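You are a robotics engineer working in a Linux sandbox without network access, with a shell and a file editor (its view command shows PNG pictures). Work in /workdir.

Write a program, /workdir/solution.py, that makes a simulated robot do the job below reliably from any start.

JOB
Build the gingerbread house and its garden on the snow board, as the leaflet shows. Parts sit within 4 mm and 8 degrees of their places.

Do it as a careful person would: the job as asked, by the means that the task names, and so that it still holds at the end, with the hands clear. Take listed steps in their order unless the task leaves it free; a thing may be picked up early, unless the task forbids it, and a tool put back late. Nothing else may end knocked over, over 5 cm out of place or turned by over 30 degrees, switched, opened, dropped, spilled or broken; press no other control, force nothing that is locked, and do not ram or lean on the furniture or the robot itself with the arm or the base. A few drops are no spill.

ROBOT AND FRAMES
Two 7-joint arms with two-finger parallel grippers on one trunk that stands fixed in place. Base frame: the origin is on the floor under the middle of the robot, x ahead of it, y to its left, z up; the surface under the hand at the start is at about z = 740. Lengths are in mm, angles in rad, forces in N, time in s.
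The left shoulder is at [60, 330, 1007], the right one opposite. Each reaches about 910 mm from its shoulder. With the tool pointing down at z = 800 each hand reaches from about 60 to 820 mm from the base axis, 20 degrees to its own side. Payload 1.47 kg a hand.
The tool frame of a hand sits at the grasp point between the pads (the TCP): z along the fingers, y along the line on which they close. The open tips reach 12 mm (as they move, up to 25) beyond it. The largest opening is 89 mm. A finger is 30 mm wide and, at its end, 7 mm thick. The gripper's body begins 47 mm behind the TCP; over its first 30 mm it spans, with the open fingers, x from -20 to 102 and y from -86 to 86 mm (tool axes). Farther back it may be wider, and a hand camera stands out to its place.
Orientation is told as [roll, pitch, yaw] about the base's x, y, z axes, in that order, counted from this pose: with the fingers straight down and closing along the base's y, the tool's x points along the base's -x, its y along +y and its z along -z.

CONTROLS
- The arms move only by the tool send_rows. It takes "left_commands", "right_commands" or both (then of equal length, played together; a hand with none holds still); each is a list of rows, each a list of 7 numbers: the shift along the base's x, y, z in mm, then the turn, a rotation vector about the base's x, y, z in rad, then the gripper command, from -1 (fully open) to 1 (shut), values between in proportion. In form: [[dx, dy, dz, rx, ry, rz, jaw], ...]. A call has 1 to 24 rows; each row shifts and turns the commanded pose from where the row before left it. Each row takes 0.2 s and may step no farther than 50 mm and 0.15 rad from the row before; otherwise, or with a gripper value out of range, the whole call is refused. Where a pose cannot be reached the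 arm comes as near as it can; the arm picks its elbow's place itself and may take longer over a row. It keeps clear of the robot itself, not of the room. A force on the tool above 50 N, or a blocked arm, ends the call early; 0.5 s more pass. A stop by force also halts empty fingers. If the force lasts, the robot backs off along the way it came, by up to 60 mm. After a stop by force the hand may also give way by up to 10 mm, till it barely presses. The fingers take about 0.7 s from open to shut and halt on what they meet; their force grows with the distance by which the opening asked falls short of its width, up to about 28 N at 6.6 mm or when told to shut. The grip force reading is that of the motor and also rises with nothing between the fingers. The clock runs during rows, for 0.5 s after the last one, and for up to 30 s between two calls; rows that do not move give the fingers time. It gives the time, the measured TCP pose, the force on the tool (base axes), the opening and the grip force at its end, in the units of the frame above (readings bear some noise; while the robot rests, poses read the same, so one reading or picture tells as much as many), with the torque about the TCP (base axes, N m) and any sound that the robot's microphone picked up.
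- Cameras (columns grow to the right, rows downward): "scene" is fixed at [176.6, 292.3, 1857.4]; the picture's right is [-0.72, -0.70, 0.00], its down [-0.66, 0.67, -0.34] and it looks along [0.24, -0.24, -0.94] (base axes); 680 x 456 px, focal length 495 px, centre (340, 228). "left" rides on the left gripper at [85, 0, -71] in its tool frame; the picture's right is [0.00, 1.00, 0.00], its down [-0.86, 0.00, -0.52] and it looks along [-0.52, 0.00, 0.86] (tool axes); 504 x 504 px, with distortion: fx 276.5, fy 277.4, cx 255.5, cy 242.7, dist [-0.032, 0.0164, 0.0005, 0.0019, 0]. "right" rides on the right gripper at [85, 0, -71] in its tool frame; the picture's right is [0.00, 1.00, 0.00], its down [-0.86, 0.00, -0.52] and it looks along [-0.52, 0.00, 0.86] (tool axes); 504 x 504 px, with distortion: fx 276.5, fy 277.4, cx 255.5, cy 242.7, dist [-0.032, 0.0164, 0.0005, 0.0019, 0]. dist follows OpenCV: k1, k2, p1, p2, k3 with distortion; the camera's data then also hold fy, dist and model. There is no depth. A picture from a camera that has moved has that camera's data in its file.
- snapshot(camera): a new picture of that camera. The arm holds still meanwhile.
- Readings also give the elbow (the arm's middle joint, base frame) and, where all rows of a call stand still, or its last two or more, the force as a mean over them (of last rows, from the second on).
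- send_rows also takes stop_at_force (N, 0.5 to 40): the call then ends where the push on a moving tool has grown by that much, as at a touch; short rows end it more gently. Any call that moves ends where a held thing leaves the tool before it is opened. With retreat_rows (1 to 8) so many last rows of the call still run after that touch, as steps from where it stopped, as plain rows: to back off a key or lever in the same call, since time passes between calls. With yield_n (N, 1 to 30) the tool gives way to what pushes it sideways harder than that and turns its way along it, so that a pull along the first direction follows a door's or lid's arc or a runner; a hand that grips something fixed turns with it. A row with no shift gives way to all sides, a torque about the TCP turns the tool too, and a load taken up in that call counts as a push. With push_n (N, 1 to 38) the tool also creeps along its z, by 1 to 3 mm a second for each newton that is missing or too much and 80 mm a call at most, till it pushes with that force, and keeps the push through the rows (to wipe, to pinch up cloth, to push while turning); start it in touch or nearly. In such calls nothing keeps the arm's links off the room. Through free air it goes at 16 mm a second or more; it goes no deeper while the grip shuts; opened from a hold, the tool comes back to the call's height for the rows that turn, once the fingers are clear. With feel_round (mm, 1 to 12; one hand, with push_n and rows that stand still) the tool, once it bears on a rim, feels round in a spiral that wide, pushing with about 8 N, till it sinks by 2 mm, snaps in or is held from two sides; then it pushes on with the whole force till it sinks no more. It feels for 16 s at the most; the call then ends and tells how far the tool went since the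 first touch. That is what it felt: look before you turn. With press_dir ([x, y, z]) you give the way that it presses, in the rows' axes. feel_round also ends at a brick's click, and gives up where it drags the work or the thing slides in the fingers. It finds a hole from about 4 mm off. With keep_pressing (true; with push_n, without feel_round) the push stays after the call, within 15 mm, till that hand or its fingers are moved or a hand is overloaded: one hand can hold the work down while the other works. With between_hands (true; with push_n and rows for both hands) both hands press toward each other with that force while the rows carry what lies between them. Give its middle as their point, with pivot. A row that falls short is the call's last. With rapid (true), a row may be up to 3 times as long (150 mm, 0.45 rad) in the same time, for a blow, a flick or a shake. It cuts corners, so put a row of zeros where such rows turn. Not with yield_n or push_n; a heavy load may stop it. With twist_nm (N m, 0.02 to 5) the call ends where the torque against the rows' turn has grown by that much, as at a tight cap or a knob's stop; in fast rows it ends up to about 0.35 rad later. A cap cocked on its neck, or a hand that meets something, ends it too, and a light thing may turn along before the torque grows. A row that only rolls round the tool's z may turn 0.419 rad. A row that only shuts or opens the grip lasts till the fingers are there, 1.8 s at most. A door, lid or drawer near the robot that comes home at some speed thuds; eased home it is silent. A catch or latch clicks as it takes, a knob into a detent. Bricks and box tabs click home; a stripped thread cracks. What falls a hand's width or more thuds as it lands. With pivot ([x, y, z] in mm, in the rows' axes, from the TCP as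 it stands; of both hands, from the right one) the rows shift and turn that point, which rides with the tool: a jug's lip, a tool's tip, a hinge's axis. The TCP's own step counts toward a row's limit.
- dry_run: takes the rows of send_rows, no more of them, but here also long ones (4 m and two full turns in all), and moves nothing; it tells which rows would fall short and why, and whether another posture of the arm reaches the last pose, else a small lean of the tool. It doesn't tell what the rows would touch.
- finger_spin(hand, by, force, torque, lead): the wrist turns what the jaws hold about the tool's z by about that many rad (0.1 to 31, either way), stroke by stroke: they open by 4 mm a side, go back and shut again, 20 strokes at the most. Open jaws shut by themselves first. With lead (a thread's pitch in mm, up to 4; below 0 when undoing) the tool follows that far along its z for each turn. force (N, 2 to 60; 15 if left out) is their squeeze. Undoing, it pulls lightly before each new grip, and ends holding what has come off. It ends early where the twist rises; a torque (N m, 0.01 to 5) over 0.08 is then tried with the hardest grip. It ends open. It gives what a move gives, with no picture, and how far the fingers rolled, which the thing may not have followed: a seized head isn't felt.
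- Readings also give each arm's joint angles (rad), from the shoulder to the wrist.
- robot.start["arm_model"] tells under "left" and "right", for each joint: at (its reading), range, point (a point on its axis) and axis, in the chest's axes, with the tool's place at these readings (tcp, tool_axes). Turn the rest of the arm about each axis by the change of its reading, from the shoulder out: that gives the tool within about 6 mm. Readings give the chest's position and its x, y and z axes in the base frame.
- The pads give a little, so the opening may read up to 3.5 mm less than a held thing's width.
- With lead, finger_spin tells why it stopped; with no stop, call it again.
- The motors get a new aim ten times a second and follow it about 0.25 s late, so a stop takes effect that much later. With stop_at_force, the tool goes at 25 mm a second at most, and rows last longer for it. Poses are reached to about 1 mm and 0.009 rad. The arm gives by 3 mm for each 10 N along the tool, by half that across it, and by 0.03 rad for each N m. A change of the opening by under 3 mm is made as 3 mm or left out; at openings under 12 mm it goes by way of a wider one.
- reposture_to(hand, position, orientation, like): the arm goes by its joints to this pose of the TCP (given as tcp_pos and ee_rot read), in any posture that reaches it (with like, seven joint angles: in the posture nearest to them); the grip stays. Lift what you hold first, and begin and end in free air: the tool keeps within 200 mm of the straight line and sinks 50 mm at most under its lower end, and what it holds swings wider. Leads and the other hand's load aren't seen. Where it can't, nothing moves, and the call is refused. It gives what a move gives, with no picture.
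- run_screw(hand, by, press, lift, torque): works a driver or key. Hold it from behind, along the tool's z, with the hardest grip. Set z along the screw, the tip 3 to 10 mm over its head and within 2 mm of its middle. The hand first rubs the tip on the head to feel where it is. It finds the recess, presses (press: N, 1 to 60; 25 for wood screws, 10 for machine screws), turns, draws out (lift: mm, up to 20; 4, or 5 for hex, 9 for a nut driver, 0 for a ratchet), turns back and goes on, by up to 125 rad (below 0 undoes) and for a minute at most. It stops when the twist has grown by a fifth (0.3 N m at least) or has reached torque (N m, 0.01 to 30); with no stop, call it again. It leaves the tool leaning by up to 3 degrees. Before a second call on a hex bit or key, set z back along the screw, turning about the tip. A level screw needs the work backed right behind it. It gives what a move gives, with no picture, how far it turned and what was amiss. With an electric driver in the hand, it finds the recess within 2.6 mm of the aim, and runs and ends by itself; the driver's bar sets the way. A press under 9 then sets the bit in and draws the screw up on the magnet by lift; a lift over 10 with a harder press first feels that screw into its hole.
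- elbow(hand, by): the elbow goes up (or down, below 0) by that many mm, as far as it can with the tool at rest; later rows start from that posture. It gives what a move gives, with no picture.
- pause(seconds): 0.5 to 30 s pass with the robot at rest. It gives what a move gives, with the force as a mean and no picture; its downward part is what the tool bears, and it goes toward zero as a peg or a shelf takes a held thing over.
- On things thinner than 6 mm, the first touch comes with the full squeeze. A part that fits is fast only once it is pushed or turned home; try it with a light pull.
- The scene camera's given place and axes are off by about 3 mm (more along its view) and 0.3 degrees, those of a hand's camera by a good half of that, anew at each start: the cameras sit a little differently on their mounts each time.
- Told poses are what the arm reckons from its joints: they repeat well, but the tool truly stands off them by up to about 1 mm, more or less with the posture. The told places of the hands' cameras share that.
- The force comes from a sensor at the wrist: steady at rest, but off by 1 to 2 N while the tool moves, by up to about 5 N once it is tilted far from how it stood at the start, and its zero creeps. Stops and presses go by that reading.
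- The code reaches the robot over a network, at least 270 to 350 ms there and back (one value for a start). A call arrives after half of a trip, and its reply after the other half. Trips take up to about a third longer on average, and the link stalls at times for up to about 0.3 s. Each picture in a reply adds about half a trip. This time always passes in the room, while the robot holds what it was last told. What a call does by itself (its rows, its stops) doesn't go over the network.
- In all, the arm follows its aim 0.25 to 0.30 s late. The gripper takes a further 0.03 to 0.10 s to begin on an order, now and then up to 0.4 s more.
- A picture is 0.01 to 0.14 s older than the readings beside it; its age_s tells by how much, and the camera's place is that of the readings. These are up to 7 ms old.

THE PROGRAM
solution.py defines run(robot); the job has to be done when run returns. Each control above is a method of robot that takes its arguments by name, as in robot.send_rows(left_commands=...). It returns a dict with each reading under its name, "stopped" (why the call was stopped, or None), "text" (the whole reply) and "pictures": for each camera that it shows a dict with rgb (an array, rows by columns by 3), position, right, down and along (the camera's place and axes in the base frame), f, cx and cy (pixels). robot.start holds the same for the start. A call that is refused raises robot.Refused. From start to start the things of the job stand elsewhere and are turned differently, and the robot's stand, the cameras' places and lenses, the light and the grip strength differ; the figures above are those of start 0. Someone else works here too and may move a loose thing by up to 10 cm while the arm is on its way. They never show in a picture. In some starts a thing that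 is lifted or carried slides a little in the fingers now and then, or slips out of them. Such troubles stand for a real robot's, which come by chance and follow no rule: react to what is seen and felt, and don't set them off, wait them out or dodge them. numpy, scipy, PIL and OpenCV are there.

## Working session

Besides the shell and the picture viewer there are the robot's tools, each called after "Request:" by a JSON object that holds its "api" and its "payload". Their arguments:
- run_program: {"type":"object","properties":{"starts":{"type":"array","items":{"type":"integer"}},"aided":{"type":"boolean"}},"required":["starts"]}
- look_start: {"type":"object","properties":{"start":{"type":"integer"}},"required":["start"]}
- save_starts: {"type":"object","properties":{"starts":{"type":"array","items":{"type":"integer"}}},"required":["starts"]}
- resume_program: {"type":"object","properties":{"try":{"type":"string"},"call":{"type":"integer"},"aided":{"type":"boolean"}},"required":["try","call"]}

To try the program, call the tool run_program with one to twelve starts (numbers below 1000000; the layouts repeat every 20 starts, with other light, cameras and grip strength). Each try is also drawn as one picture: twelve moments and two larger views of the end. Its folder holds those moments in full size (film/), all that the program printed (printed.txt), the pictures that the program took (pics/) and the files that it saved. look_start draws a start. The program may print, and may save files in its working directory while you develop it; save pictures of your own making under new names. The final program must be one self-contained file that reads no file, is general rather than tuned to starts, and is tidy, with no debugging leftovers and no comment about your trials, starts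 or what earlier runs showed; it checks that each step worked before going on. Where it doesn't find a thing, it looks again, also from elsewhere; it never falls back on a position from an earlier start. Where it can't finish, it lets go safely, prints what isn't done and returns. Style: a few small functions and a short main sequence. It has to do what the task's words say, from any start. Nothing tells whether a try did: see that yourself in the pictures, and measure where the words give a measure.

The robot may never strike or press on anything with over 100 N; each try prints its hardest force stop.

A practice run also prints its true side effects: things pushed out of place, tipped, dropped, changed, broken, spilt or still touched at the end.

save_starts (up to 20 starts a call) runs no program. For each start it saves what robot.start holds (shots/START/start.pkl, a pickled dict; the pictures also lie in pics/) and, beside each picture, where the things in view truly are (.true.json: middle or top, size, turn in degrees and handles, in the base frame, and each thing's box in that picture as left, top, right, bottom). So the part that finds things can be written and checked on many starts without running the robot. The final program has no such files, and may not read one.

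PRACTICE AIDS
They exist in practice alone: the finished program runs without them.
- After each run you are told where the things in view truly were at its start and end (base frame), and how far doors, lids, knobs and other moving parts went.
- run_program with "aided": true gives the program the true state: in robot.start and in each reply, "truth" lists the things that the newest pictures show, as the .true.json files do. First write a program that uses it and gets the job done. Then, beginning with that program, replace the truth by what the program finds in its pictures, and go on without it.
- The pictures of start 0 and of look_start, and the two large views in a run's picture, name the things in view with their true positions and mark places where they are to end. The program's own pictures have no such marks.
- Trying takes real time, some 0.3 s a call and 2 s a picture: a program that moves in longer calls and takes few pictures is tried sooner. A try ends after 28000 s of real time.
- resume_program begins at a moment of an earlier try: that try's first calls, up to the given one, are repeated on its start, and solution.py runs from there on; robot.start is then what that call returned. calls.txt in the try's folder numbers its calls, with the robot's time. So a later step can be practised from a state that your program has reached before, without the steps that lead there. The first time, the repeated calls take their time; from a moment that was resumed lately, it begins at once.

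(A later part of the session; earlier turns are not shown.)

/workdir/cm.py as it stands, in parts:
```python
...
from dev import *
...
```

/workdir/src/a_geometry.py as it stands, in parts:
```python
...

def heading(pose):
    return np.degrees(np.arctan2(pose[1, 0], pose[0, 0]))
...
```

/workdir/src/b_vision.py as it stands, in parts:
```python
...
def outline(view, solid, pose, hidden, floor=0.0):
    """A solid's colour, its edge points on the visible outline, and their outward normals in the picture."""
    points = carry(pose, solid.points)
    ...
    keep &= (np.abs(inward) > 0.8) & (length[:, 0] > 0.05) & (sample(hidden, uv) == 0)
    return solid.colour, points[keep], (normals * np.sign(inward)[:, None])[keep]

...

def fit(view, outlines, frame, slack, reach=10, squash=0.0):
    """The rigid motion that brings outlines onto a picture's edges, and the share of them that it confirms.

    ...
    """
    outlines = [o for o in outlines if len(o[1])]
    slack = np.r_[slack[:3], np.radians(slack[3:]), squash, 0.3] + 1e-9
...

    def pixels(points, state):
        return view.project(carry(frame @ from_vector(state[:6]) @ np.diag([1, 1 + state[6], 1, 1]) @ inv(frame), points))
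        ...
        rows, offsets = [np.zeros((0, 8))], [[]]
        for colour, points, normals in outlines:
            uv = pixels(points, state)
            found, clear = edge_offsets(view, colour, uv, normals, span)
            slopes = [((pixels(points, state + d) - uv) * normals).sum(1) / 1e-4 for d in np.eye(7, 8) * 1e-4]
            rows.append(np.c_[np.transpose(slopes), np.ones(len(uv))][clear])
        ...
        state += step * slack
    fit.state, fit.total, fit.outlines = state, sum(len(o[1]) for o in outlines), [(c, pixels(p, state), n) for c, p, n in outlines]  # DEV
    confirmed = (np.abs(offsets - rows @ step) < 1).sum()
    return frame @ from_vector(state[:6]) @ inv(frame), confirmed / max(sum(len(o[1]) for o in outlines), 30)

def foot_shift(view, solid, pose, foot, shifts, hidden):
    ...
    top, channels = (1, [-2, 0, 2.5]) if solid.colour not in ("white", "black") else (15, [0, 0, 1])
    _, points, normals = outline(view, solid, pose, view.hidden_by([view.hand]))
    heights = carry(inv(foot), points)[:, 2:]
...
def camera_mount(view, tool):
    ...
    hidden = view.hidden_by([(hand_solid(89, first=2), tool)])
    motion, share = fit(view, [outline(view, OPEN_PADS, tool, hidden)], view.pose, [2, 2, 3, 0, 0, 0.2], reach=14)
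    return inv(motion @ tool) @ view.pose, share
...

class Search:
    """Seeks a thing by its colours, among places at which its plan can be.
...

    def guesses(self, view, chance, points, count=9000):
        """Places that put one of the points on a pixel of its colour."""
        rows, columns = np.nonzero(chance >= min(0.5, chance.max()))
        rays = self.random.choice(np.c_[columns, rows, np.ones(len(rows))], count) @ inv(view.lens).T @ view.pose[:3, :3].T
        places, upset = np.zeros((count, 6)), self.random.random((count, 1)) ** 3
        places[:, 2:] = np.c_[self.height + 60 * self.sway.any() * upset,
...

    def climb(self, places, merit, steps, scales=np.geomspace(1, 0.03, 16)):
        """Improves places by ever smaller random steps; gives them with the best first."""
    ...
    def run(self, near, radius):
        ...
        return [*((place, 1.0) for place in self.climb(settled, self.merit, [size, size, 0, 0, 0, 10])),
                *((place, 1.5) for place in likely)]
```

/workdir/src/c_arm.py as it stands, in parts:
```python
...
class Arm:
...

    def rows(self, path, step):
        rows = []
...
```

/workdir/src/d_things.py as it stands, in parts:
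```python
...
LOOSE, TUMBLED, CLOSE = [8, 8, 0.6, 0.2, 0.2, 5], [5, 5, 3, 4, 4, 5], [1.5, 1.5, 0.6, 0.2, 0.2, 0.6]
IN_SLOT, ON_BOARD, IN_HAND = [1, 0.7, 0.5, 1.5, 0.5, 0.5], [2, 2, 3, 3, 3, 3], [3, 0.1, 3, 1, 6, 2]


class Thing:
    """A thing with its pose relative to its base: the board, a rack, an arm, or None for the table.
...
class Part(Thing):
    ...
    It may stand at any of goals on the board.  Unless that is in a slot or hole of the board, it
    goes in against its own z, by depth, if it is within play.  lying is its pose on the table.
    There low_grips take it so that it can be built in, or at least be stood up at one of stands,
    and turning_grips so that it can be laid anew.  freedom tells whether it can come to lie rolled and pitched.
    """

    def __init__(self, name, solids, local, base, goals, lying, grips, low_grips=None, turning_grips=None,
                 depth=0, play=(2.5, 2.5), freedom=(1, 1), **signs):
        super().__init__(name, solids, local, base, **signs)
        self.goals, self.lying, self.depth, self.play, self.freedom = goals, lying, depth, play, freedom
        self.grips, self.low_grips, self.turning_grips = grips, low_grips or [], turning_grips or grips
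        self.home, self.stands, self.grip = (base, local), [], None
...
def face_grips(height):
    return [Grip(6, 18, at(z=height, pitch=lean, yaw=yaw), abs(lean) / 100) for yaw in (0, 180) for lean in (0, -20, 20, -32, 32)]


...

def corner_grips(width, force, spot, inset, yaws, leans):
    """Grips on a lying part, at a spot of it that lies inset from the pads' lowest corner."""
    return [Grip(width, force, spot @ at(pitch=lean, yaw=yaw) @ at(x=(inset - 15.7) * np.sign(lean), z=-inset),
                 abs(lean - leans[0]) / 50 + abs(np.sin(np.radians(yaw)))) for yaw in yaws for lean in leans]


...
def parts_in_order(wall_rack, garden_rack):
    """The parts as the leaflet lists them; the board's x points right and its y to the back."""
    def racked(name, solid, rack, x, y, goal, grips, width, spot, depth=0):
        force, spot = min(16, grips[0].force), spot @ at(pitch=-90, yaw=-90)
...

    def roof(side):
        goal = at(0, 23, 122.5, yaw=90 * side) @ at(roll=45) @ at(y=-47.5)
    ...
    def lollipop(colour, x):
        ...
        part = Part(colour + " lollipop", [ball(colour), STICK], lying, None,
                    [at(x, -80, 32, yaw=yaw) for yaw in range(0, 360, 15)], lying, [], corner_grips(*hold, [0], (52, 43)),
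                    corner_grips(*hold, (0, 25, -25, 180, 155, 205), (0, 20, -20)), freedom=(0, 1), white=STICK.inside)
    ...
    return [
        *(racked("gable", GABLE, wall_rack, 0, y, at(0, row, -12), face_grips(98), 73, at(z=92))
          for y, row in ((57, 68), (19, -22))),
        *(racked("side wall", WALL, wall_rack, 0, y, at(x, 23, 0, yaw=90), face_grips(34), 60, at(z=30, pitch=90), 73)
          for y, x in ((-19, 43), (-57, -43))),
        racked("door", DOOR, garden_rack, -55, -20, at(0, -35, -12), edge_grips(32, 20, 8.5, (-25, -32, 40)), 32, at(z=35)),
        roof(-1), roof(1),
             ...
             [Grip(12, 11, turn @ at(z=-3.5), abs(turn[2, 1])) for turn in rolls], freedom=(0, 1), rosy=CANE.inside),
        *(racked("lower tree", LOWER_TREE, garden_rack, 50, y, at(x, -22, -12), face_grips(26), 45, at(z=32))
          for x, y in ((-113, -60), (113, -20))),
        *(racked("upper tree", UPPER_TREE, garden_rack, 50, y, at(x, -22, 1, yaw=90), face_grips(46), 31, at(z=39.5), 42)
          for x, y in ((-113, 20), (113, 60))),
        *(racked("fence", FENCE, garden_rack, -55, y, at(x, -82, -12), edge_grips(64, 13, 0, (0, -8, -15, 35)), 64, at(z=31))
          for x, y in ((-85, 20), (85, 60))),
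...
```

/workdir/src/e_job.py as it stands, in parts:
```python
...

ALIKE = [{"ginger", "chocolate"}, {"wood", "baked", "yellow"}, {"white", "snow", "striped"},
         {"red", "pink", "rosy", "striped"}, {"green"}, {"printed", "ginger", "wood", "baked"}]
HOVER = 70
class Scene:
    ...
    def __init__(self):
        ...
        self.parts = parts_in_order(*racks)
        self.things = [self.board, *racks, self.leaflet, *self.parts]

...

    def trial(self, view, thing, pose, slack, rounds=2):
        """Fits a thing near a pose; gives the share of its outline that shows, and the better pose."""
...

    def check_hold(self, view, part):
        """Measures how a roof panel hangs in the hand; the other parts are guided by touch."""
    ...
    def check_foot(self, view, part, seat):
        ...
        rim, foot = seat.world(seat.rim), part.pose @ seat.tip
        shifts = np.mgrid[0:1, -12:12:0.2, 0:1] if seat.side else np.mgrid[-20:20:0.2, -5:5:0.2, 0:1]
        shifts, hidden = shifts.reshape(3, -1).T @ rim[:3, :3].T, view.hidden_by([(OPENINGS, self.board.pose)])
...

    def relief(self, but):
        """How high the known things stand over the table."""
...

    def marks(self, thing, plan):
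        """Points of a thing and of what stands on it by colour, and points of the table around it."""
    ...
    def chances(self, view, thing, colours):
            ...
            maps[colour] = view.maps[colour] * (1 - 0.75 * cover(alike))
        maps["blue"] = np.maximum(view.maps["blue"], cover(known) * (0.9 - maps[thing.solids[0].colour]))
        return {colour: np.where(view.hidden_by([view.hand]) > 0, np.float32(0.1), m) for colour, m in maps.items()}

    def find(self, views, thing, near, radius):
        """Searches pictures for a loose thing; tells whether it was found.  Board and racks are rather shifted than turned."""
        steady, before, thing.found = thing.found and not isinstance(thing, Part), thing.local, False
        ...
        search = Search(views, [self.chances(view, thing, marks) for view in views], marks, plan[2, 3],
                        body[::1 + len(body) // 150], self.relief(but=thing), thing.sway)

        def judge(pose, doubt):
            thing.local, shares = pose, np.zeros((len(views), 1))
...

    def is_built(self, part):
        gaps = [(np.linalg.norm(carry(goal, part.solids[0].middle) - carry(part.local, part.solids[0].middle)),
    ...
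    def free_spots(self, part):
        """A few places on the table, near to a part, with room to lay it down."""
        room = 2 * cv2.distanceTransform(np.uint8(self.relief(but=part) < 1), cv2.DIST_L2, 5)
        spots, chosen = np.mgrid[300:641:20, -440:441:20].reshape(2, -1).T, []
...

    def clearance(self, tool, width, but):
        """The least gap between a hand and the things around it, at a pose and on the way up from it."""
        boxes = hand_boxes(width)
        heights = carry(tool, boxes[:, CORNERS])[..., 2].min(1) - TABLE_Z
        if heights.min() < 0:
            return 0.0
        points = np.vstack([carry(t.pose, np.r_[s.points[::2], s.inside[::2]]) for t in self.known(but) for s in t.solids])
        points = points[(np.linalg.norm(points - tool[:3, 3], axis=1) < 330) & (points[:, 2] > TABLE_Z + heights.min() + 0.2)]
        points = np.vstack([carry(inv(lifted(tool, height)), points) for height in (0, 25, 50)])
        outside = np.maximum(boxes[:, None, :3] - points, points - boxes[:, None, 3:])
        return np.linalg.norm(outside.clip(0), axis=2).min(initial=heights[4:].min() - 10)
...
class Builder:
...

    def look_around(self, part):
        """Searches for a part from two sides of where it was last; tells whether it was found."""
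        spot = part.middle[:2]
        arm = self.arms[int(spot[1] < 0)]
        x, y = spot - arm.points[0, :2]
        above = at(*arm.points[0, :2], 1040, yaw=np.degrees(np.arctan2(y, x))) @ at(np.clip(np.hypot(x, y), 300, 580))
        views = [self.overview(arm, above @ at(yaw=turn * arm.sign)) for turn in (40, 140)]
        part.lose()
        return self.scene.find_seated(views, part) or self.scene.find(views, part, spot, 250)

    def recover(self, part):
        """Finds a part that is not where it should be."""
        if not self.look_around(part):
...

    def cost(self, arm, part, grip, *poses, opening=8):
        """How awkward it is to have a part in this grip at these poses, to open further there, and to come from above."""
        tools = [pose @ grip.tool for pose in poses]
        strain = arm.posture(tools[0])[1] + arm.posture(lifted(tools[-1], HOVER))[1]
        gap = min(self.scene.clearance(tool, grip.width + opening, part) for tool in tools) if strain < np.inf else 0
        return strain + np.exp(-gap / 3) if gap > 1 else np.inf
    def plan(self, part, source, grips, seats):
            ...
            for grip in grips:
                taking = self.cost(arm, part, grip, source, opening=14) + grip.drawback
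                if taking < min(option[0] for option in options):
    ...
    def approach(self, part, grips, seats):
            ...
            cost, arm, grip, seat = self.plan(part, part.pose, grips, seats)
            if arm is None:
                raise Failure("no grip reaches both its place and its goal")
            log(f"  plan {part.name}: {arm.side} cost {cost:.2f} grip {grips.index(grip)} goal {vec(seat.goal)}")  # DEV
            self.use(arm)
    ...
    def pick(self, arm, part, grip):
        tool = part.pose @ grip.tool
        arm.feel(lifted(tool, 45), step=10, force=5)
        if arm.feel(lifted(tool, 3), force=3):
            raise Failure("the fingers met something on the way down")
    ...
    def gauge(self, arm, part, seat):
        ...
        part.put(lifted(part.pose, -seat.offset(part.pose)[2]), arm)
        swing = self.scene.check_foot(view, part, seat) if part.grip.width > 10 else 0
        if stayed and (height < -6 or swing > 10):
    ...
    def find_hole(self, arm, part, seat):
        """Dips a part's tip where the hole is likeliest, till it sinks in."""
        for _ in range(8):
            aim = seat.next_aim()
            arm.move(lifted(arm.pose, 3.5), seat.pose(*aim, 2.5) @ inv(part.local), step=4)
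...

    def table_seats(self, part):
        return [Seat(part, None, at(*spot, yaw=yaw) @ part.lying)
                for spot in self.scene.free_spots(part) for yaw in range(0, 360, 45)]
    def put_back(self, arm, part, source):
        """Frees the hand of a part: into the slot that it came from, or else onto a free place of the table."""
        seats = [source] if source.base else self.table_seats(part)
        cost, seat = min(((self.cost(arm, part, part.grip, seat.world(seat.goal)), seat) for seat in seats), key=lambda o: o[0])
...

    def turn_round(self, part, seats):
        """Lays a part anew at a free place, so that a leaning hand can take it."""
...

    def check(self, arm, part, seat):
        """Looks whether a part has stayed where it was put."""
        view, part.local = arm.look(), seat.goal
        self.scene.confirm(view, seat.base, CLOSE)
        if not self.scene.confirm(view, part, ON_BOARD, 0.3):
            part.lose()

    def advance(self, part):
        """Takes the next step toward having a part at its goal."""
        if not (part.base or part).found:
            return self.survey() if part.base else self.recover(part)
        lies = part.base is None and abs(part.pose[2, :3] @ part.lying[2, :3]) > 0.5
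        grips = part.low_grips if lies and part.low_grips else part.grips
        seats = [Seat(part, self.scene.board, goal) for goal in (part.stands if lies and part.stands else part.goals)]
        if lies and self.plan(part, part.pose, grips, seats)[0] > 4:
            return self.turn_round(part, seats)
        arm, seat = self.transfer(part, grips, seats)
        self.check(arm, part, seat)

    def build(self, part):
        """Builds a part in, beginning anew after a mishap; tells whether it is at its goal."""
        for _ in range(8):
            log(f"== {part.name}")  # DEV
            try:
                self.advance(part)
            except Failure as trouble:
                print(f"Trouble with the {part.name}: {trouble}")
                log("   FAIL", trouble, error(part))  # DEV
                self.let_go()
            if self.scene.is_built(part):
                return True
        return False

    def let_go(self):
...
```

View /workdir/tmp/a.png

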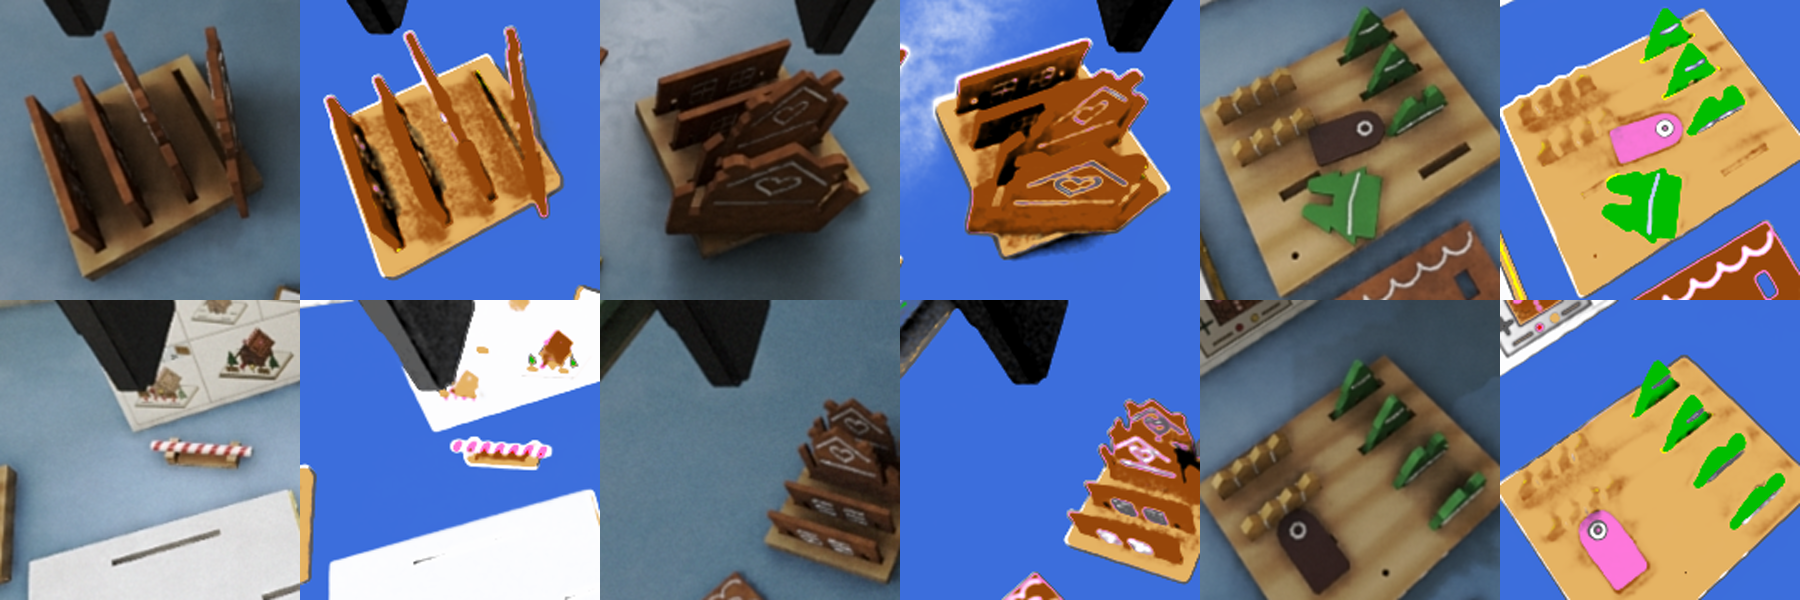

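```bash
cd /workdir; export OMP_NUM_THREADS=1
python3 - <<'E'
from ed import *
# geometry
sub(A,'''def heading(pose):''','''def withdrawn(tool, distance):
    """A hand drawn back as steeply as it can without a finger meeting what lies between them."""
    way = np.array([0, 0, 1]) - tool[2, 1] * tool[:3, 1]
    return at(*distance * way / np.linalg.norm(way)) @ tool


def heading(pose):''')
# joint fit
sub(B,'''"""A solid's colour, its edge points on the visible outline, and their outward normals in the picture."""''','''"""A view, a solid's colour, its edge points on the visible outline, and their outward normals in the picture."""''')
sub(B,"    return solid.colour, points[keep],","    return view, solid.colour, points[keep],")
sub(B,'''def fit(view, outlines, frame, slack, reach=10, squash=0.0):
    """The rigid motion that brings outlines onto a picture's edges,''','''def fit(outlines, frame, slack, reach=10, squash=0.0):
    """The rigid motion that brings outlines onto their pictures' edges,''')
sub(B,"outlines = [o for o in outlines if len(o[1])]","outlines = [o for o in outlines if len(o[2])]")
sub(B,"    def pixels(points, state):","    def pixels(view, points, state):")
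sub(B,'''        for colour, points, normals in outlines:
            uv = pixels(points, state)''','''        for view, colour, points, normals in outlines:
            uv = pixels(view, points, state)''')
sub(B,"((pixels(points, state + d) - uv)","((pixels(view, points, state + d) - uv)")
sub(B,"sum(len(o[1]) for o in outlines), [(c, pixels(p, state), n) for c, p, n in outlines]  # DEV","sum(len(o[2]) for o in outlines), [(c, pixels(v, p, state), n) for v, c, p, n in outlines]  # DEV")
sub(B,"confirmed / max(sum(len(o[1]) for o in outlines), 30)","confirmed / max(sum(len(o[2]) for o in outlines), 30)")
sub(B,"    _, points, normals = outline(view, solid, pose,","    *_, points, normals = outline(view, solid, pose,")
sub(B,"fit(view, [outline(view, OPEN_PADS","fit([outline(view, OPEN_PADS")
cut(B,'''        places, upset = np.zeros((count, 6))''','''    def climb(''','''        places, upset = np.zeros((count, 6)), self.random.random((count, 1)) ** 2
        angles = self.random.uniform(-1, 1, (count, 3)) * np.c_[upset * [1, 1], np.ones(count)]
        angles[::3, :2] = np.c_[self.random.choice([-1, 1], count), self.random.uniform(-1.5, 1.5, count).round()][::3]
        places[:, 2], places[:, 3:] = self.height, angles * [*(90 * self.sway), 180]
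        points = self.random.choice(points, (count, 1))
        for _ in range(3):
            marks = placed(places, points)[:, 0]
            spots = view.pose[:3, 3] + rays * ((marks[:, 2] - view.pose[2, 3]) / np.minimum(rays[:, 2], -0.01))[:, None]
            places[:, :2] += (spots - marks)[:, :2]
            self.lowness(places)
        return places

''')
sub(B,'''def guesses(self, view, chance, points, count=9000):
        """Places that put one of the points on a pixel of its colour."""''','''def guesses(self, view, chance, points, count=9000):
        """Places that put one of the points on a pixel of its colour; a third of them stand on edge."""''')
# scene
cut(E,"    def trial(","    def check_hold(",'''    def trial(self, views, thing, pose, slack, rounds=1):
        """Fits a thing near a pose; gives the share of its outline that shows, and the better pose."""
        before, held = thing.local, isinstance(thing.base, Arm)
        for _ in range(rounds):
            thing.put(pose, thing.base)
            frame = thing.base.pose @ at(z=15) if held else level(pose, pose[2, 3])
            outlines = [o for view in views for t in self.group(thing) for o in self.outlines(view, t)]
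            motion, share = fit(outlines, frame, slack, squash=0.03 * held)
            pose = motion @ pose
        thing.local = before
        return share, pose

    def confirm(self, view, thing, slack, least=0.45, variants=(at(),)):
        """Measures a thing near where it should be, or near variants of that; tells whether the picture shows it."""
        share, pose = best(self.trial([view], thing, thing.pose @ variant, slack) for variant in variants)
        log(f"   fit {thing.name} d {vec(inv(thing.pose) @ pose)} share {share:.2f} n {fit.total}", error(thing, pose) if isinstance(thing, Part) else "")  # DEV
        record(view, thing, pose)  # DEV
        if share > least:
            thing.put(pose, thing.base)
        return share > least

''')
cut(E,"        def judge(pose, doubt):","    def is_built(",'''        def judge(local, doubt, base=None):
            thing.base, thing.local = base, local
            slack = IN_SLOT if base else thing.slack
            pose = self.trial(views, thing, thing.pose, slack, rounds=2)[1]
            shares = np.array([self.trial([view], thing, pose, np.minimum(slack, ROUGH))[:1] for view in views])
            place = place_of(pose @ inv(start) @ plan)[None]
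            doubt *= (1.15 if slack is TUMBLED else 1) * (2 if steady and apart(before, pose)[1] > 45 else 1)
            log(f"   find {thing.name} {base and base.name} {vec(pose)} like {search.likeness(place)[:, 0].round(2)} shares {shares[:, 0].round(2)} -> {search.pooled(place, search.likeness(place) ** 2 * shares)[0] / doubt:.2f}", error(thing, pose) if isinstance(thing, Part) else "", level=2)  # DEV
            return search.pooled(place, search.likeness(place) ** 2 * shares)[0] / doubt, pose, base

        thing.found = True
        results = [judge(at(*place) @ inv(plan) @ start, doubt) for place, doubt in search.run(near, radius)]
        thing.local = best(results)[1]
        turns = [at(*thing.middle) @ at(yaw=yaw) @ at(*-thing.middle) @ thing.pose for yaw in (90, 180, 270)]
        results += [judge(turn, 1.0) for turn in turns if thing.slack is LOOSE]
        results += [judge(local, 0.7, base) for base, local in seats if base]
        score, pose, base = best(results)
        thing.found = score > 0.16
        thing.put(*((pose, base) if thing.found else (before, None)))
        log(f"   found {thing.name} {base and base.name} {vec(pose)} {score:.2f}", error(thing, pose) if isinstance(thing, Part) else "")  # DEV
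        return thing.found

''')
sub(E,'''    def find(self, views, thing, near, radius):
        """Searches pictures for a loose thing; tells whether it was found.  Board and racks are rather shifted than turned."""''','''    def find(self, views, thing, near, radius, seats=()):
        """Searches pictures for a thing that is loose or in one of the seats; tells whether it was found.

        Board and racks are rather shifted than turned.
        """''')
sub(E,"results += [judge(turn, 1.0) for turn in turns if thing.slack is LOOSE]","results += [judge(turn, 1.0) for turn in (turns if thing.slack is LOOSE else turns[1:2])]")
sub(E,'''ALIKE = [{"ginger", "chocolate"}, {"wood", "baked", "yellow"}, {"white", "snow", "striped"},
         {"red", "pink", "rosy", "striped"}, {"green"}, {"printed", "ginger", "wood", "baked"}]''','''ALIKE = [{"ginger", "chocolate"}, {"wood", "baked", "yellow"}, {"white", "snow", "striped"}, {"green"},
         {"red", "pink", "rosy", "striped"}, {"printed", "ginger"}, {"printed", "wood", "baked"}]''')
sub(E,'''        maps["blue"] = np.maximum(view.maps["blue"], cover(known) * (0.9 - maps[thing.solids[0].colour]))''','''        maps["blue"] = np.maximum(view.maps["blue"], cover(known) * (0.9 - maps[thing.solids[0].colour]))''')
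sub(E,"carry(inv(lifted(tool, height)), points)","carry(inv(withdrawn(tool, height)), points)")
cut(E,"    def look_around(","    def recover(",'''    def look_around(self, part):
        """Searches for a part from three sides of where it was last; tells whether it was found."""
        spot, scene = part.middle[:2], self.scene
        arm = self.arms[int(spot[1] < 0)]
        views = [self.overview(arm, arm.viewpoint(spot, turn)) for turn in (30, 150, 270)]
        part.lose()
        for base in scene.things[:3]:
            if np.hypot(*(base.middle[:2] - spot)) < 200:
                scene.confirm(views[0], base, LOOSE)
        return scene.find(views, part, spot, 250, [(scene.board, part.goals[0]), part.home])

''')
sub(C,'''    def rows(self, path, step):''','''    def viewpoint(self, spot, turn):
        """A place and heading from which the camera sees a spot aslant, turned that far from looking outward."""
        shoulder = self.points[0, :2]
        x, y = spot - shoulder
        pose = at(*spot, TRAVEL_Z, yaw=np.degrees(np.arctan2(y, x)) + turn * self.sign) @ at(-110)
        reach = np.hypot(*(pose[:2, 3] - shoulder))
        pose[:2, 3] = shoulder + (pose[:2, 3] - shoulder) * np.clip(reach, 300, 580) / reach
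        return pose

    def rows(self, path, step):''')
sub(E,'''        strain = arm.posture(tools[0])[1] + arm.posture(lifted(tools[-1], HOVER))[1]
''','''        if tools[0][2, 2] > -0.45:
            return np.inf
        strain = arm.posture(tools[0])[1] + arm.posture(lifted(tools[-1], HOVER))[1]
''')
sub(E,'''            if arm is None:
                raise Failure("no grip''','''            if arm is None:
                part.lose()
                raise Failure("no grip''')
sub(E,'''        arm.feel(lifted(tool, 45), step=10, force=5)
        if arm.feel(lifted(tool, 3), force=3):''','''        arm.feel(withdrawn(tool, 45), step=10, force=5)
        if arm.feel(withdrawn(tool, 3), force=3):''')
sub(E,'''        shifts = np.mgrid[0:1, -12:12:0.2, 0:1] if seat.side else''','''        reach = 12 if seat.misses else 3
        shifts = np.mgrid[0:1, -reach:reach:0.2, 0:1] if seat.side else''')
sub(E,"if part.grip.width > 10 else 0","if part.grip.width > 10 and seat.base is self.scene.board else 0")
sub(E,'''    def table_seats(self, part):
        return [Seat(part, None, at(*spot, yaw=yaw) @ part.lying)''','''    def table_seats(self, part, stance):
        stance = at(*-carry(stance, part.solids[0].middle)[:2]) @ stance
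        return [Seat(part, None, at(*spot, yaw=yaw) @ stance)''')
sub(E,"else self.table_seats(part)","else self.table_seats(part, part.lying)")
cut(E,"    def turn_round(","    def build(",'''    def check(self, arm, part, seat):
        """Looks whether a part has stayed where it was put."""
        part.local = seat.goal
        if seat.base:
            view = arm.look()
            self.scene.confirm(view, seat.base, CLOSE)
            if not self.scene.confirm(view, part, ON_BOARD, 0.3):
                part.lose()

    def stages(self, part):
        """Grips and seats for a part: first its goal, then places that are ever further from that."""
        grips, board = part.grips + part.turning_grips, self.scene.board
        yield part.grips, [Seat(part, board, goal) for goal in part.goals]
        yield [grip for grip in grips if grip.width < 10], self.table_seats(part, at(z=TABLE_Z))
        yield part.grips, [Seat(part, board, stand) for stand in part.stands]
        yield grips, self.table_seats(part, part.lying)

    def next_stage(self, part):
        """The best stage that a part can be brought to, with those of its seats from which it goes on well."""
        later = []
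        for grips, seats in self.stages(part):
            if later and grips and seats:
                costs = [min(self.plan(part, seat.world(seat.goal), *stage)[0] for stage in later) for seat in seats]
                seats = [seat for seat, cost in zip(seats, costs) if cost < min(costs) + 1]
            if self.plan(part, part.pose, grips, seats)[0] < (np.inf if part.base else 4 + part.demands):
                break
            later.append((grips, seats[::1 + len(seats) // 12]))
        return grips, seats

    def advance(self, part):
        """Takes the next step toward having a part at its goal."""
        if not (part.base or part).found:
            return self.survey() if part.base else self.recover(part)
        arm, seat = self.transfer(part, *self.next_stage(part))
        self.check(arm, part, seat)

''')
sub(E," else 4 + part.demands)"," else 4)")
sub(E,"        for _ in range(8):\n            log(f\"== {part.name}\")","        for _ in range(12):\n            log(f\"== {part.name}\")")
# things
sub(D,"IN_SLOT, ON_BOARD, IN_HAND = [1, 0.7, 0.5, 1.5, 0.5, 0.5], [2, 2, 3, 3, 3, 3], [3, 0.1, 3, 1, 6, 2]","IN_SLOT, ON_BOARD, IN_HAND = [1, 0.7, 0.5, 1.5, 0.5, 0.5], [2, 2, 3, 3, 3, 3], [3, 0.1, 3, 1, 6, 2]\nROUGH = [3, 3, 1, 0.5, 0.5, 1]")
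sub(D,'''    goes in against its own z, by depth, if it is within play.  lying is its pose on the table.
    There low_grips take it so that it can be built in, or at least be stood up at one of stands,
    and turning_grips so that it can be laid anew.  freedom tells whether it can come to lie rolled and pitched.
''','''    goes in against its own z, by depth, if it is within play.  lying is its pose on the table, and
    freedom tells whether it can come to lie rolled and pitched.  grips can build it in, or at least stand
    it up at one of stands; turning_grips can only put it down anew.
''')
sub(D,'''grips, low_grips=None, turning_grips=None,
                 depth=0, play=(2.5, 2.5), freedom=(1, 1), **signs):''','''grips, turning_grips=(),
                 depth=0, play=(2.5, 2.5), freedom=(1, 1), **signs):''')
sub(D,"self.grips, self.low_grips, self.turning_grips = grips, low_grips or [], turning_grips or grips","self.grips, self.turning_grips = grips, list(turning_grips)")
sub(D,'''    return [Grip(6, 18, at(z=height, pitch=lean, yaw=yaw), abs(lean) / 100) for yaw in (0, 180) for lean in (0, -20, 20, -32, 32)]''','''    return [Grip(6, 18, at(z=height, pitch=lean, yaw=yaw), abs(lean) / 100)
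            for yaw in (0, 180) for lean in (0, -20, 20, -32, 32, -45, 45)]''')
sub(D,'''def corner_grips(width, force, spot, inset, yaws, leans):
    """Grips on a lying part, at a spot of it that lies inset from the pads' lowest corner."""
    return [Grip(width, force, spot @ at(pitch=lean, yaw=yaw) @ at(x=(inset - 15.7) * np.sign(lean), z=-inset),
                 abs(lean - leans[0]) / 50 + abs(np.sin(np.radians(yaw)))) for yaw in yaws for lean in leans]
''','''def corner_grips(width, force, spot, inset, yaws, leans, drawback=0.0):
    """Grips on a lying part, at a spot of it that lies inset from the pads' lowest corner."""
    return [Grip(width, force, spot @ at(pitch=lean, yaw=yaw) @ at(x=(inset - 15.7) * np.sign(lean), z=-inset),
                 drawback + abs(lean - leans[0]) / 50 + abs(np.sin(np.radians(yaw)))) for yaw in yaws for lean in leans]


def rim_grips(force, spans, yaws, leans):
    """Grips across a plate that does not stand, from either face; a span is a width and the place of its middle."""
    return [grip for width, spot in spans for face in both_ways(at()) for inset in (2.1, 6)
            for grip in corner_grips(width, force, face @ spot @ at(pitch=-90, yaw=-90), inset, yaws, leans, 2 - inset / 10)]
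''')
cut(D,"    def racked(","    def roof(",'''    def racked(name, solid, rack, x, y, goal, grips, depth=0):
        force, (narrow, *wide) = min(16, grips[0].force), SPANS[solid]
        turning = rim_grips(force, [narrow], (0, 180), (35, -35)) + rim_grips(force, wide, (0, 180), [0])
        part = Part(name, [solid], at(x, y, -11), rack, both_ways(goal), at(z=TABLE_Z + 3, roll=90),
                    grips + rim_grips(force, [narrow], [0], (52, 44)), turning + face_grips(28) * (solid is DOOR), depth)
        if solid is WALL:
            part.stands = [at(x, -82, 50, yaw=yaw) @ at(30, pitch=-90) for x in (-85, 85) for yaw in (0, 180)]
        return part

''')
sub(D,'''lying, [], corner_grips(*hold, [0], (52, 43)),''','''lying, corner_grips(*hold, [0], (52, 43)),''')
sub(D,"face_grips(98), 73, at(z=92))\n          for y, row in","face_grips(98)) for y, row in")
sub(D,"face_grips(34), 60, at(z=30, pitch=90), 73)","face_grips(34), 73)")
sub(D,"(-25, -32, 40)), 32, at(z=35)),","(-25, -32, 40))),")
sub(D,"face_grips(26), 45, at(z=32))","face_grips(26))")
sub(D,"face_grips(46), 31, at(z=39.5), 42)","face_grips(46), 42)")
sub(D,"(0, -8, -15, 35)), 64, at(z=31))","(0, -8, -15, 35)))")
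sub(D,'''class Thing:''','''# Where a plate can be held by its rim: first a span for the pads' corners, then some for their whole width.
SPANS = {GABLE: [(73, at(z=92)), (73, at(z=102))],
         WALL: [(60, at(x, z=30, pitch=90)) for x in (0, 0, -24, 24)],
         DOOR: [(32, at(z=35)), (32, at(z=36)), (32, at(z=20)), (60, at(z=30, pitch=90))],
         LOWER_TREE: [(45, at(z=32)), (45, at(z=36)), (57.6, at(z=16)), (55, at(z=27.5, pitch=90))],
         UPPER_TREE: [(31, at(z=39.5)), (45, at(z=26)), (57.6, at(z=10)), (68, at(z=34, pitch=90))],
         FENCE: [(64, at(z=31)), (64, at(z=20)), (44, at(z=22, pitch=90))]}


class Thing:''')
E
grep -n "low_grips\|turn_round\|find_seated" src/*.py t4.py t20.py t6.py t19.py; cat t6.py
```

```text
t4.py:11:        G=p.grips or p.low_grips; c,arm,grip,goal=B.plan(p,p.pose,G,seats)
t4.py:16:            costs = [B.plan(p, place.goal, p.low_grips, seats[::1 + len(seats) // 12])[0] for place in places]
t20.py:7:  for gi,grip in enumerate(p.grips or p.low_grips):
from dev import *
import dev
quiet=len(sys.argv)<2 or sys.argv[1]=='q'
scores=[]
def lg(*a,level=1):
    if a[0].startswith('   found'): scores.append(a[0].split()[-1])
    if not quiet: print(*a)
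dev.log=lg
for n in (map(int,[a for a in sys.argv[1:] if a!='q']) if len(sys.argv)>1 else range(100,110)):
    vs=survey_views(f'runs/012_start{n}'); sc=Scene(); tr=Scene(); true_scene(n,tr); t=time.process_time(); out=[]
    for th,tt in zip(sc.things,tr.things):
        if not th.found:
            ok=sc.find(vs,th,(520,0),650)
            cands=[q for q in tr.things if q.name==tt.name]
            d=min((apart(th.pose,q.pose) for q in cands))
            out.append(f"{th.name[:4]} {'' if ok else 'MISS '}"+(f"{d[0]:.0f}/{d[1]:.0f}" if th.name not in('leaflet','candy stick') else str(vec(th.pose)[[0,1,5]].round()))+' '+scores[-1])
    print(n,' | '.join(out),f'{time.process_time()-t:.0f}s',flush=True)
```

```bash
cd /workdir; export OMP_NUM_THREADS=1; python3 - <<'E'
from ed import *
sub(D,"inset, yaws, leans, drawback=0.0):","inset, yaws, leans, drawback=1.5):")
sub(D,"2 - inset / 10)]","2.6 - inset / 10)]")
sub(E,"(np.inf if part.base else 4)","(np.inf if part.base else 5.5)")
sub(B,"(place, 1.5) for place in likely","(place, 1.25) for place in likely")
cut(E,"    def relief(self, but):","    def marks(","")
sub(B,'''class Search:''','''def relief(things):
    """How high things stand over the table."""
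    heights = np.zeros((700, 550), np.float32)
    faces = [carry(t.pose, face[0]) for t in things for s in t.solids for face in s.faces]
    for face in sorted(faces, key=lambda face: face[:, 2].mean()):
        cv2.fillPoly(heights, [cells(face).round().astype(np.int32)], face[:, 2].mean() - TABLE_Z)
    return heights


class Search:''')
sub(E,"self.relief(but=thing)","relief(self.known(but=thing))")
sub(E,"self.relief(but=part)","relief(self.known(but=part))")
cut(E,"        boxes = hand_boxes(width)\n","        points = np.vstack([carry(inv(withdrawn",'''        boxes = hand_boxes(width)
        corners = carry(tool, boxes[:, CORNERS])
        heights = (corners[..., 2] - TABLE_Z - sample(relief(self.bases), cells(corners))).min(1)
        if heights.min() < -1:
            return 0.0
        points = np.vstack([carry(t.pose, np.r_[s.points[::2], s.inside[::2]]) for t in self.known(but) for s in t.solids])
        points = points[(np.linalg.norm(points - tool[:3, 3], axis=1) < 330) & (points[:, 2] > corners[..., 2].min() + 1.2)]
''')
sub(E,"        self.things = [self.board, *racks, self.leaflet, *self.parts]","        self.bases = [self.board, *racks]\n        self.things = [*self.bases, self.leaflet, *self.parts]")
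sub(E,"for base in scene.things[:3]:","for base in scene.bases:")
E
cat > t4.py <<'E'
from dev import *
def prepare(n):
    B=Builder(Fake(n)); true_scene(n,B.scene)
    roofs=[p for p in B.scene.parts if p.solids[0] is ROOF]
    if (roofs[0].middle[1] > roofs[1].middle[1]) != (B.scene.board.pose[1, 0] < 0): roofs[0].goals, roofs[1].goals = roofs[1].goals, roofs[0].goals
    return B
def chain(B,p,limit=6):
    out=[]
    for _ in range(limit):
        grips,seats=B.next_stage(p); c,arm,grip,seat=B.plan(p,p.pose,grips,seats)
        if arm is None: return False,' '.join(out+['FAIL'])
        tilt=lambda q: np.degrees(np.arccos(min(1,-(q@grip.tool)[2,2]))); t0=tilt(p.pose)
        p.base,p.local=seat.base,seat.goal
        kind='' if B.scene.is_built(p) else 'stand' if seat.base else 'up' if seat.goal[2,2]>.99 and p.lying[2,2]<.9 else 'lay'
        out.append(f'{arm.side[0].upper()}{grips.index(grip)}{kind}:{c:.1f}'+(f'({t0:.0f}>{tilt(p.pose):.0f})' if limit>6 else ''))
        if not kind: return True,'>'.join(out)
    return False,' '.join(out+['LOOP'])
if __name__=='__main__':
  for n in map(int,sys.argv[1:]) if len(sys.argv)>1 else range(20):
    B=prepare(n); t=time.time(); out=[]
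    for p in B.scene.parts:
        ok,s=chain(B,p); out.append(s)
        if not ok: p.base,p.local=B.scene.board,p.goals[0]
    print(n,' '.join(out),round(time.time()-t),flush=True)
E
(python3 t6.py q > tmp/t6.txt 2>&1 &) ; python3 t4.py 0 6 9 13 17 18; sleep 5; cut -c1-230 tmp/t6.txt
```

```text
0 L0:0.3 L0:0.1 L0:0.3 L0:0.3 L4:2.1 L2:0.6 L0:0.5 L0:0.1 L9:0.7 R0:0.4 R0:0.7 R0:0.2 R1:1.0 R1:0.7 L2lay:1.6>L1:2.8 R0:2.7 38
6 L7:0.4 L7:0.1 L7:0.3 L7:0.4 FAIL R2:0.4 L0:0.4 R0:0.2 R7:0.1 R7:0.3 R7:0.1 R7:0.1 R1:0.4 R1:0.7 R0:3.2 R0:2.3 45
9 L9:0.5 L7:0.2 L7:0.3 L7:0.3 R2:1.9 R2:0.3 L0:0.4 R7:0.7 R7:0.2 R7:0.3 R7:0.2 R7:0.1 R1:0.6 R1:2.0 R11lay:1.6>R0:3.0 R4lay:2.1>R0:2.7 53
13 L7:0.3 L7:0.1 L7:0.4 L7:0.3 R2:2.2 R2:0.6 L0:0.6 L2:0.5 R7:0.3 R7:0.3 R7:0.2 R7:0.1 R1:0.6 R1:0.6 L0:2.7 R2lay:2.1>L0:3.2 48
17 L8:1.0 L7:0.2 L0:0.3 L0:0.3 L4:1.7 R0:0.7 L0:0.4 L1:0.1 R7:0.1 R7:0.9 R7:0.1 R7:0.4 R1:0.4 L3:2.5 R11lay:2.0>L1:2.4 L1:2.8 32
18 L0:0.5 L0:0.1 L0:0.3 L0:0.2 L2:2.0 R2:0.4 L0:0.2 L3:0.7 L3:0.8 R0:0.3 R2:2.0 R0:0.1 R1:1.2 R5:1.0 R12lay:2.2>R0:2.3 R19lay:2.9>R0:2.3 56
```

```bash
cd /workdir; export OMP_NUM_THREADS=1; sed -i 's/p.grips or p.low_grips/p.grips[:6]/' t20.py; python3 t20.py 6 4 | tail -6; cut -c1-230 tmp/t6.txt
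```

```text
right 0 0.0/0.0 J4 1.47/1.41 gap 2 | 0.2/0.1 J4 2.23/2.23 gap 0 | 0.0/0.1 J4 1.30/1.23 gap 6
right 1 0.0/0.1 J4 1.24/1.18 gap 0 | 0.3/0.2 J4 2.24/2.27 gap 0 | 0.1/0.2 J4 1.06/0.99 gap 7
right 2 0.1/0.2 J4 2.66/2.65 gap 28 | inf/inf J4 0.62/0.40 gap 8 | 0.4/0.3 J4 2.24/2.29 gap 0
right 3 0.7/0.3 J4 2.54/2.52 gap 29 | 0.0/0.1 J4 1.30/1.23 gap 6 | 0.2/0.1 J4 2.23/2.23 gap 0
right 4 inf/0.5 J4 2.60/2.54 gap 28 | 0.1/0.2 J4 1.06/0.99 gap 7 | 0.3/0.2 J4 2.24/2.27 gap 0
right 5 1.1/1.4 J4 0.91/0.82 gap 0 | 0.4/0.3 J4 2.24/2.29 gap 0 | inf/inf J4 0.62/0.40 gap 8
```

```bash
cd /workdir; export OMP_NUM_THREADS=1; ps aux | grep t6 | head -3; python3 - <<'E'
from t4 import *
B=prepare(6)
for p in B.scene.parts[:4]: p.base,p.local=B.scene.board,p.goals[0]
p=B.scene.parts[4]; arm=B.arms[1]
for gi in (0,3):
  g=p.grips[gi]; print(B.cost(arm,p,g,p.pose,opening=14))
  for goal in p.goals:
    s=Seat(p,B.scene.board,goal)
    print([B.scene.clearance(q@g.tool,40,p) for q in (s.world(s.goal),s.pose())], B.cost(arm,p,g,s.world(s.goal),s.pose()))
print(B.plan(p,p.pose,p.grips,[Seat(p,B.scene.board,g) for g in p.goals]))
E
```

```text
agent     9385  0.0  0.0   4320  2600 ?        S    15:49   0:00 grep t6
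0.5242938883534263
[np.float64(0.0), np.float64(0.0)] inf
[np.float64(5.854308315989626), np.float64(0.553739201900743)] inf
0.9921296012043449
[np.float64(5.854308315989626), np.float64(0.5537392019009698)] inf
[np.float64(0.0), np.float64(0.0)] inf
(inf, None, None, None)
```

```bash
cd /workdir; export OMP_NUM_THREADS=1; python3 - <<'E'
from ed import *
sub(E,"def clearance(self, tool, width, but):","def clearance(self, tool, width, way, but):")
sub(E,"at a pose and on the way up from it.","at a pose and on its way up from there.")
sub(E,"carry(inv(withdrawn(tool, height)), points)","carry(inv(way(tool, height)), points)")
sub(E,"*poses, opening=8):","*poses, opening=8, way=lifted):")
sub(E,"grip.width + opening, part)","grip.width + opening, way, part)")
sub(E,"source, opening=14)","source, opening=14, way=withdrawn)")
E
sed -i 's/else grip.width+8,p)/else grip.width+8,lifted,p)/' t20.py
cat > t23.py <<'E'
# Monte Carlo of the planner for dropped plates: python3 t23.py seed count
from t4 import *
rng=np.random.default_rng(int(sys.argv[1])); only=[int(a) for a in sys.argv[3:]] or [0,1,2,3,4,8,9,10,11,12,13]
for k in range(int(sys.argv[2])):
    n=int(rng.integers(20)); i=int(rng.choice(only)); B=prepare(n); sc=B.scene; t=time.time()
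    for p in sc.parts[:i]: p.base,p.local=sc.board,p.goals[0]
    p=sc.parts[i]; home=p.pose; p.lose(); p.found=True
    kind=rng.choice(['fall','fall','fall','side','table'])
    plan=at(*carry(p.lying,p.points).mean(0)); body=carry(inv(plan)@p.lying,p.points)
    S=Search([],[],{},plan[2,3],np.r_[body,carry(inv(plan)@p.lying,p.solids[0].inside)],relief(sc.known(but=p)),(1,1))
    for _ in range(50):
        xy=home[:2,3]+rng.normal(0,90 if kind=='table' else 35,2)
        place=np.array([[*xy,0,*((90,90) if kind=='side' else (0,0)),heading(home)+rng.normal(0,25)+180*rng.integers(2)]],float)
        S.lowness(place)
        if kind!='side': place=S.climb(place,S.lowness,[1,1,0,8,8,2])
        pose=at(*place[0])@inv(plan)@p.lying
        flat=abs(place[0,3:5]).max()<1
        if (kind!='table' or (flat and place[0,2]<745)) and xy[0]>260 and (kind!='side' or carry(pose,p.points)[:,2].min()<761): break
    p.local=pose; ok,s=chain(B,p,7)
    print(n,i,p.name,kind,place[0].round(),s,f'{time.time()-t:.0f}s',flush=True)
E
(python3 t6.py > tmp/t6.txt 2>&1; python3 t4.py 6 0 >> tmp/t6.txt 2>&1 &) & timeout 560 python3 t23.py 1 30; cut -c1-230 tmp/t6.txt
```

```text
9 8 lower tree side [ 592. -391.  787.   90.   90.  113.] R3:3.6(58>32) 0s
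17 4 door fall [ 609. -166.  781.  -39.    9.  110.] R39lay:3.3(40>0)>L6:3.7(52>38) 26s
17 11 upper tree table [ 702.  -80.  743.    0.    0. -108.] L15:3.8(44>46) 1s
15 3 side wall side [532. 364. 820.  90.  90.  94.] L3up:0.6(58>32)>L0:0.3(0>0) 13s
9 4 door fall [ 624. -283.  761.    0.    0.   73.] R47lay:2.7(0>0)>L7:4.3(44>46) 24s
5 3 side wall table [473. 366. 743.   0.   0. -89.] L46lay:2.7(0>0)>L14stand:3.5(52>38)>R10up:0.9(58>32)>R7:0.6(0>0) 44s
1 2 side wall table [610.  64. 743.   0.   0. 104.] FAIL 19s
0 8 lower tree fall [ 399. -211.  758.  -29.    5.   99.] FAIL 28s
9 10 upper tree fall [ 608. -349.  761.    0.    0.   79.] R56lay:2.2(0>0)>L14:3.6(52>38) 26s
5 2 side wall side [526. 268. 820.  90.  90. 126.] L3up:0.7(58>32)>L0:0.3(0>0) 11s
15 12 fence fall [ 612. -197.  761.    0.    0.  -80.] R8:3.1(52>38) 1s
14 1 gable fall [648. 368. 791. -23.  16. -71.] L16:2.9(33>38) 1s
12 1 gable fall [533. 268. 787.  25. -10.  99.] L24lay:2.6(14>35)>R15:3.4(44>46) 21s
3 4 door table [ 326. -236.  743.    0.    0. -130.] L6:4.0(52>38) 1s
2 9 lower tree fall [ 512. -340.  779.   39.   -4.  -49.] FAIL 27s
3 11 upper tree fall [ 663. -369.  761.    0.    0.   89.] R57lay:2.2(0>0)>R14:3.3(52>38) 31s
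10 0 gable table [614.  95. 743.   0.   0. 107.] L41lay:2.1(0>0)>L14:3.1(52>38) 20s
0 1 gable fall [ 597.  382.  767.  -13.   -6. -118.] L22lay:3.9(23>35)>L14:3.5(52>38) 21s
5 10 upper tree fall [ 609. -357.  760.   -7.   -7.  160.] R56lay:2.6(10>0)>L14:3.8(52>38) 26s
13 0 gable side [614. 281. 818.  90.  90. -67.] L11:0.8(58>32) 0s
3 2 side wall fall [ 638.  289.  761.    0.    0. -110.] L14stand:3.6(52>38)>R10up:0.7(58>32)>R7:0.8(0>0) 24s
8 0 gable fall [600. 396. 839.  44.  18.  63.] FAIL 23s
16 11 upper tree fall [ 528. -355.  761.    0.    0.  100.] R15:4.5(44>46) 0s
6 13 fence fall [ 642. -281.  761.    0.    0.   77.] FAIL 11s
1 12 fence table [ 620. -129.  743.    0.    0.   82.] R35lay:2.1(0>0)>R8:3.3(52>38) 12s
15 9 lower tree fall [ 598. -333.  788.  -37.  -48.   70.] FAIL 28s
11 4 door table [ 600. -409.  743.    0.    0.  -83.] R38lay:3.2(0>0)>L6:4.4(52>38) 24s
9 8 lower tree fall [ 535. -361.  752.  -20.   -0.   95.] FAIL 29s
18 3 side wall fall [584. 346. 759. -15.   6. 110.] L16stand:3.7(60>38)>L6up:1.0(45>45)>L7:0.4(0>0) 25s
7 8 lower tree side [ 419. -370.  787.   90.   90.  -76.] FAIL 27s
100 snow 1/0 0.78 | wall 3/1 0.34 | gard 1/0 0.36 | leaf [ 703. -106.  -92.] 0.42 | roof 1/0 0.64 | roof 2/1 0.53 | cand [591. 169.  71.] 0.48 | red  1/2 0.56 | yell 1/3 0.76 20s
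101 snow 2/0 0.83 | wall 2/0 0.49 | gard 2/0 0.33 | leaf [ 750. -184.  -85.] 0.50 | roof 1/0 0.77 | roof 2/0 0.71 | cand [610. -91. 112.] 0.39 | red  2/4 0.52 | yell 2/2 0.45 20s
102 snow 1/0 0.84 | wall 2/0 0.45 | gard 2/1 0.41 | leaf [ 694. -155. -101.] 0.46 | roof 1/0 0.74 | roof 2/0 0.51 | cand [585.  78.  96.] 0.42 | red  1/2 0.55 | yell 3/4 0.55 20s
103 snow 1/1 0.81 | wall 1/0 0.46 | gard 0/0 0.38 | leaf [ 807. -173.  -79.] 0.46 | roof 1/0 0.69 | roof 1/0 0.69 | cand [703.  75. 119.] 0.40 | red  2/3 0.75 | yell 1/3 0.61 21s
104 snow 2/0 0.76 | wall 1/1 0.40 | gard 1/1 0.39 | leaf [753. -80. -98.] 0.39 | roof 1/0 0.70 | roof 2/0 0.62 | cand [650.  81. 106.] 0.45 | red  1/2 0.84 | yell 1/2 0.83 20s
105 snow 2/0 0.80 | wall 3/0 0.53 | gard 1/1 0.43 | leaf [ 731. -139.  -97.] 0.39 | roof 1/0 0.69 | roof 1/0 0.59 | cand [640. 136. 107.] 0.45 | red  1/2 0.83 | yell 1/2 0.60 20s
106 snow 4/0 0.79 | wall 2/0 0.48 | gard 2/0 0.36 | leaf [ 726. -207.  -90.] 0.62 | roof 2/0 0.71 | roof 2/0 0.62 | cand [673. -60. 100.] 0.43 | red  1/2 0.78 | yell 5/39 0.16 20s
107 snow 4/0 0.84 | wall 2/0 0.51 | gard 2/0 0.61 | leaf [ 648. -130.  -91.] 0.41 | roof 2/0 0.71 | roof 2/0 0.70 | cand [606.   7.  89.] 0.46 | red  2/3 0.77 | yell 3/1 0.65 19s
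108 snow 2/0 0.74 | wall 1/1 0.36 | gard 3/0 0.40 | leaf [ 766.  -38. -101.] 0.35 | roof 3/0 0.62 | roof 1/0 0.45 | cand [624. 219. 103.] 0.42 | red  2/2 0.82 | yell 2/2 0.68 19s
109 snow 1/0 0.81 | wall 4/0 0.55 | gard 2/0 0.44 | leaf [ 847. -119.  -85.] 0.35 | roof 3/0 0.71 | roof 2/1 0.68 | cand [725.  43. -58.] 0.36 | red  1/2 0.72 | yell 3/3 0.47 20s
6 L7:0.4 L7:0.1 L7:0.3 L7:0.4 R0:1.1 R2:0.4 L0:0.4 R0:0.2 R7:0.1 R7:0.3 R7:0.1 R7:0.1 R1:0.4 R1:0.7 R0:3.2 R0:2.3 19
0 L0:0.3 L0:0.1 L0:0.3 L0:0.3 L3:1.2 L2:0.6 L0:0.5 L0:0.1 L9:0.7 R0:0.4 R0:0.7 R0:0.2 R1:1.0 R1:0.7 L2lay:1.6>L1:2.8 R0:2.7 38
```

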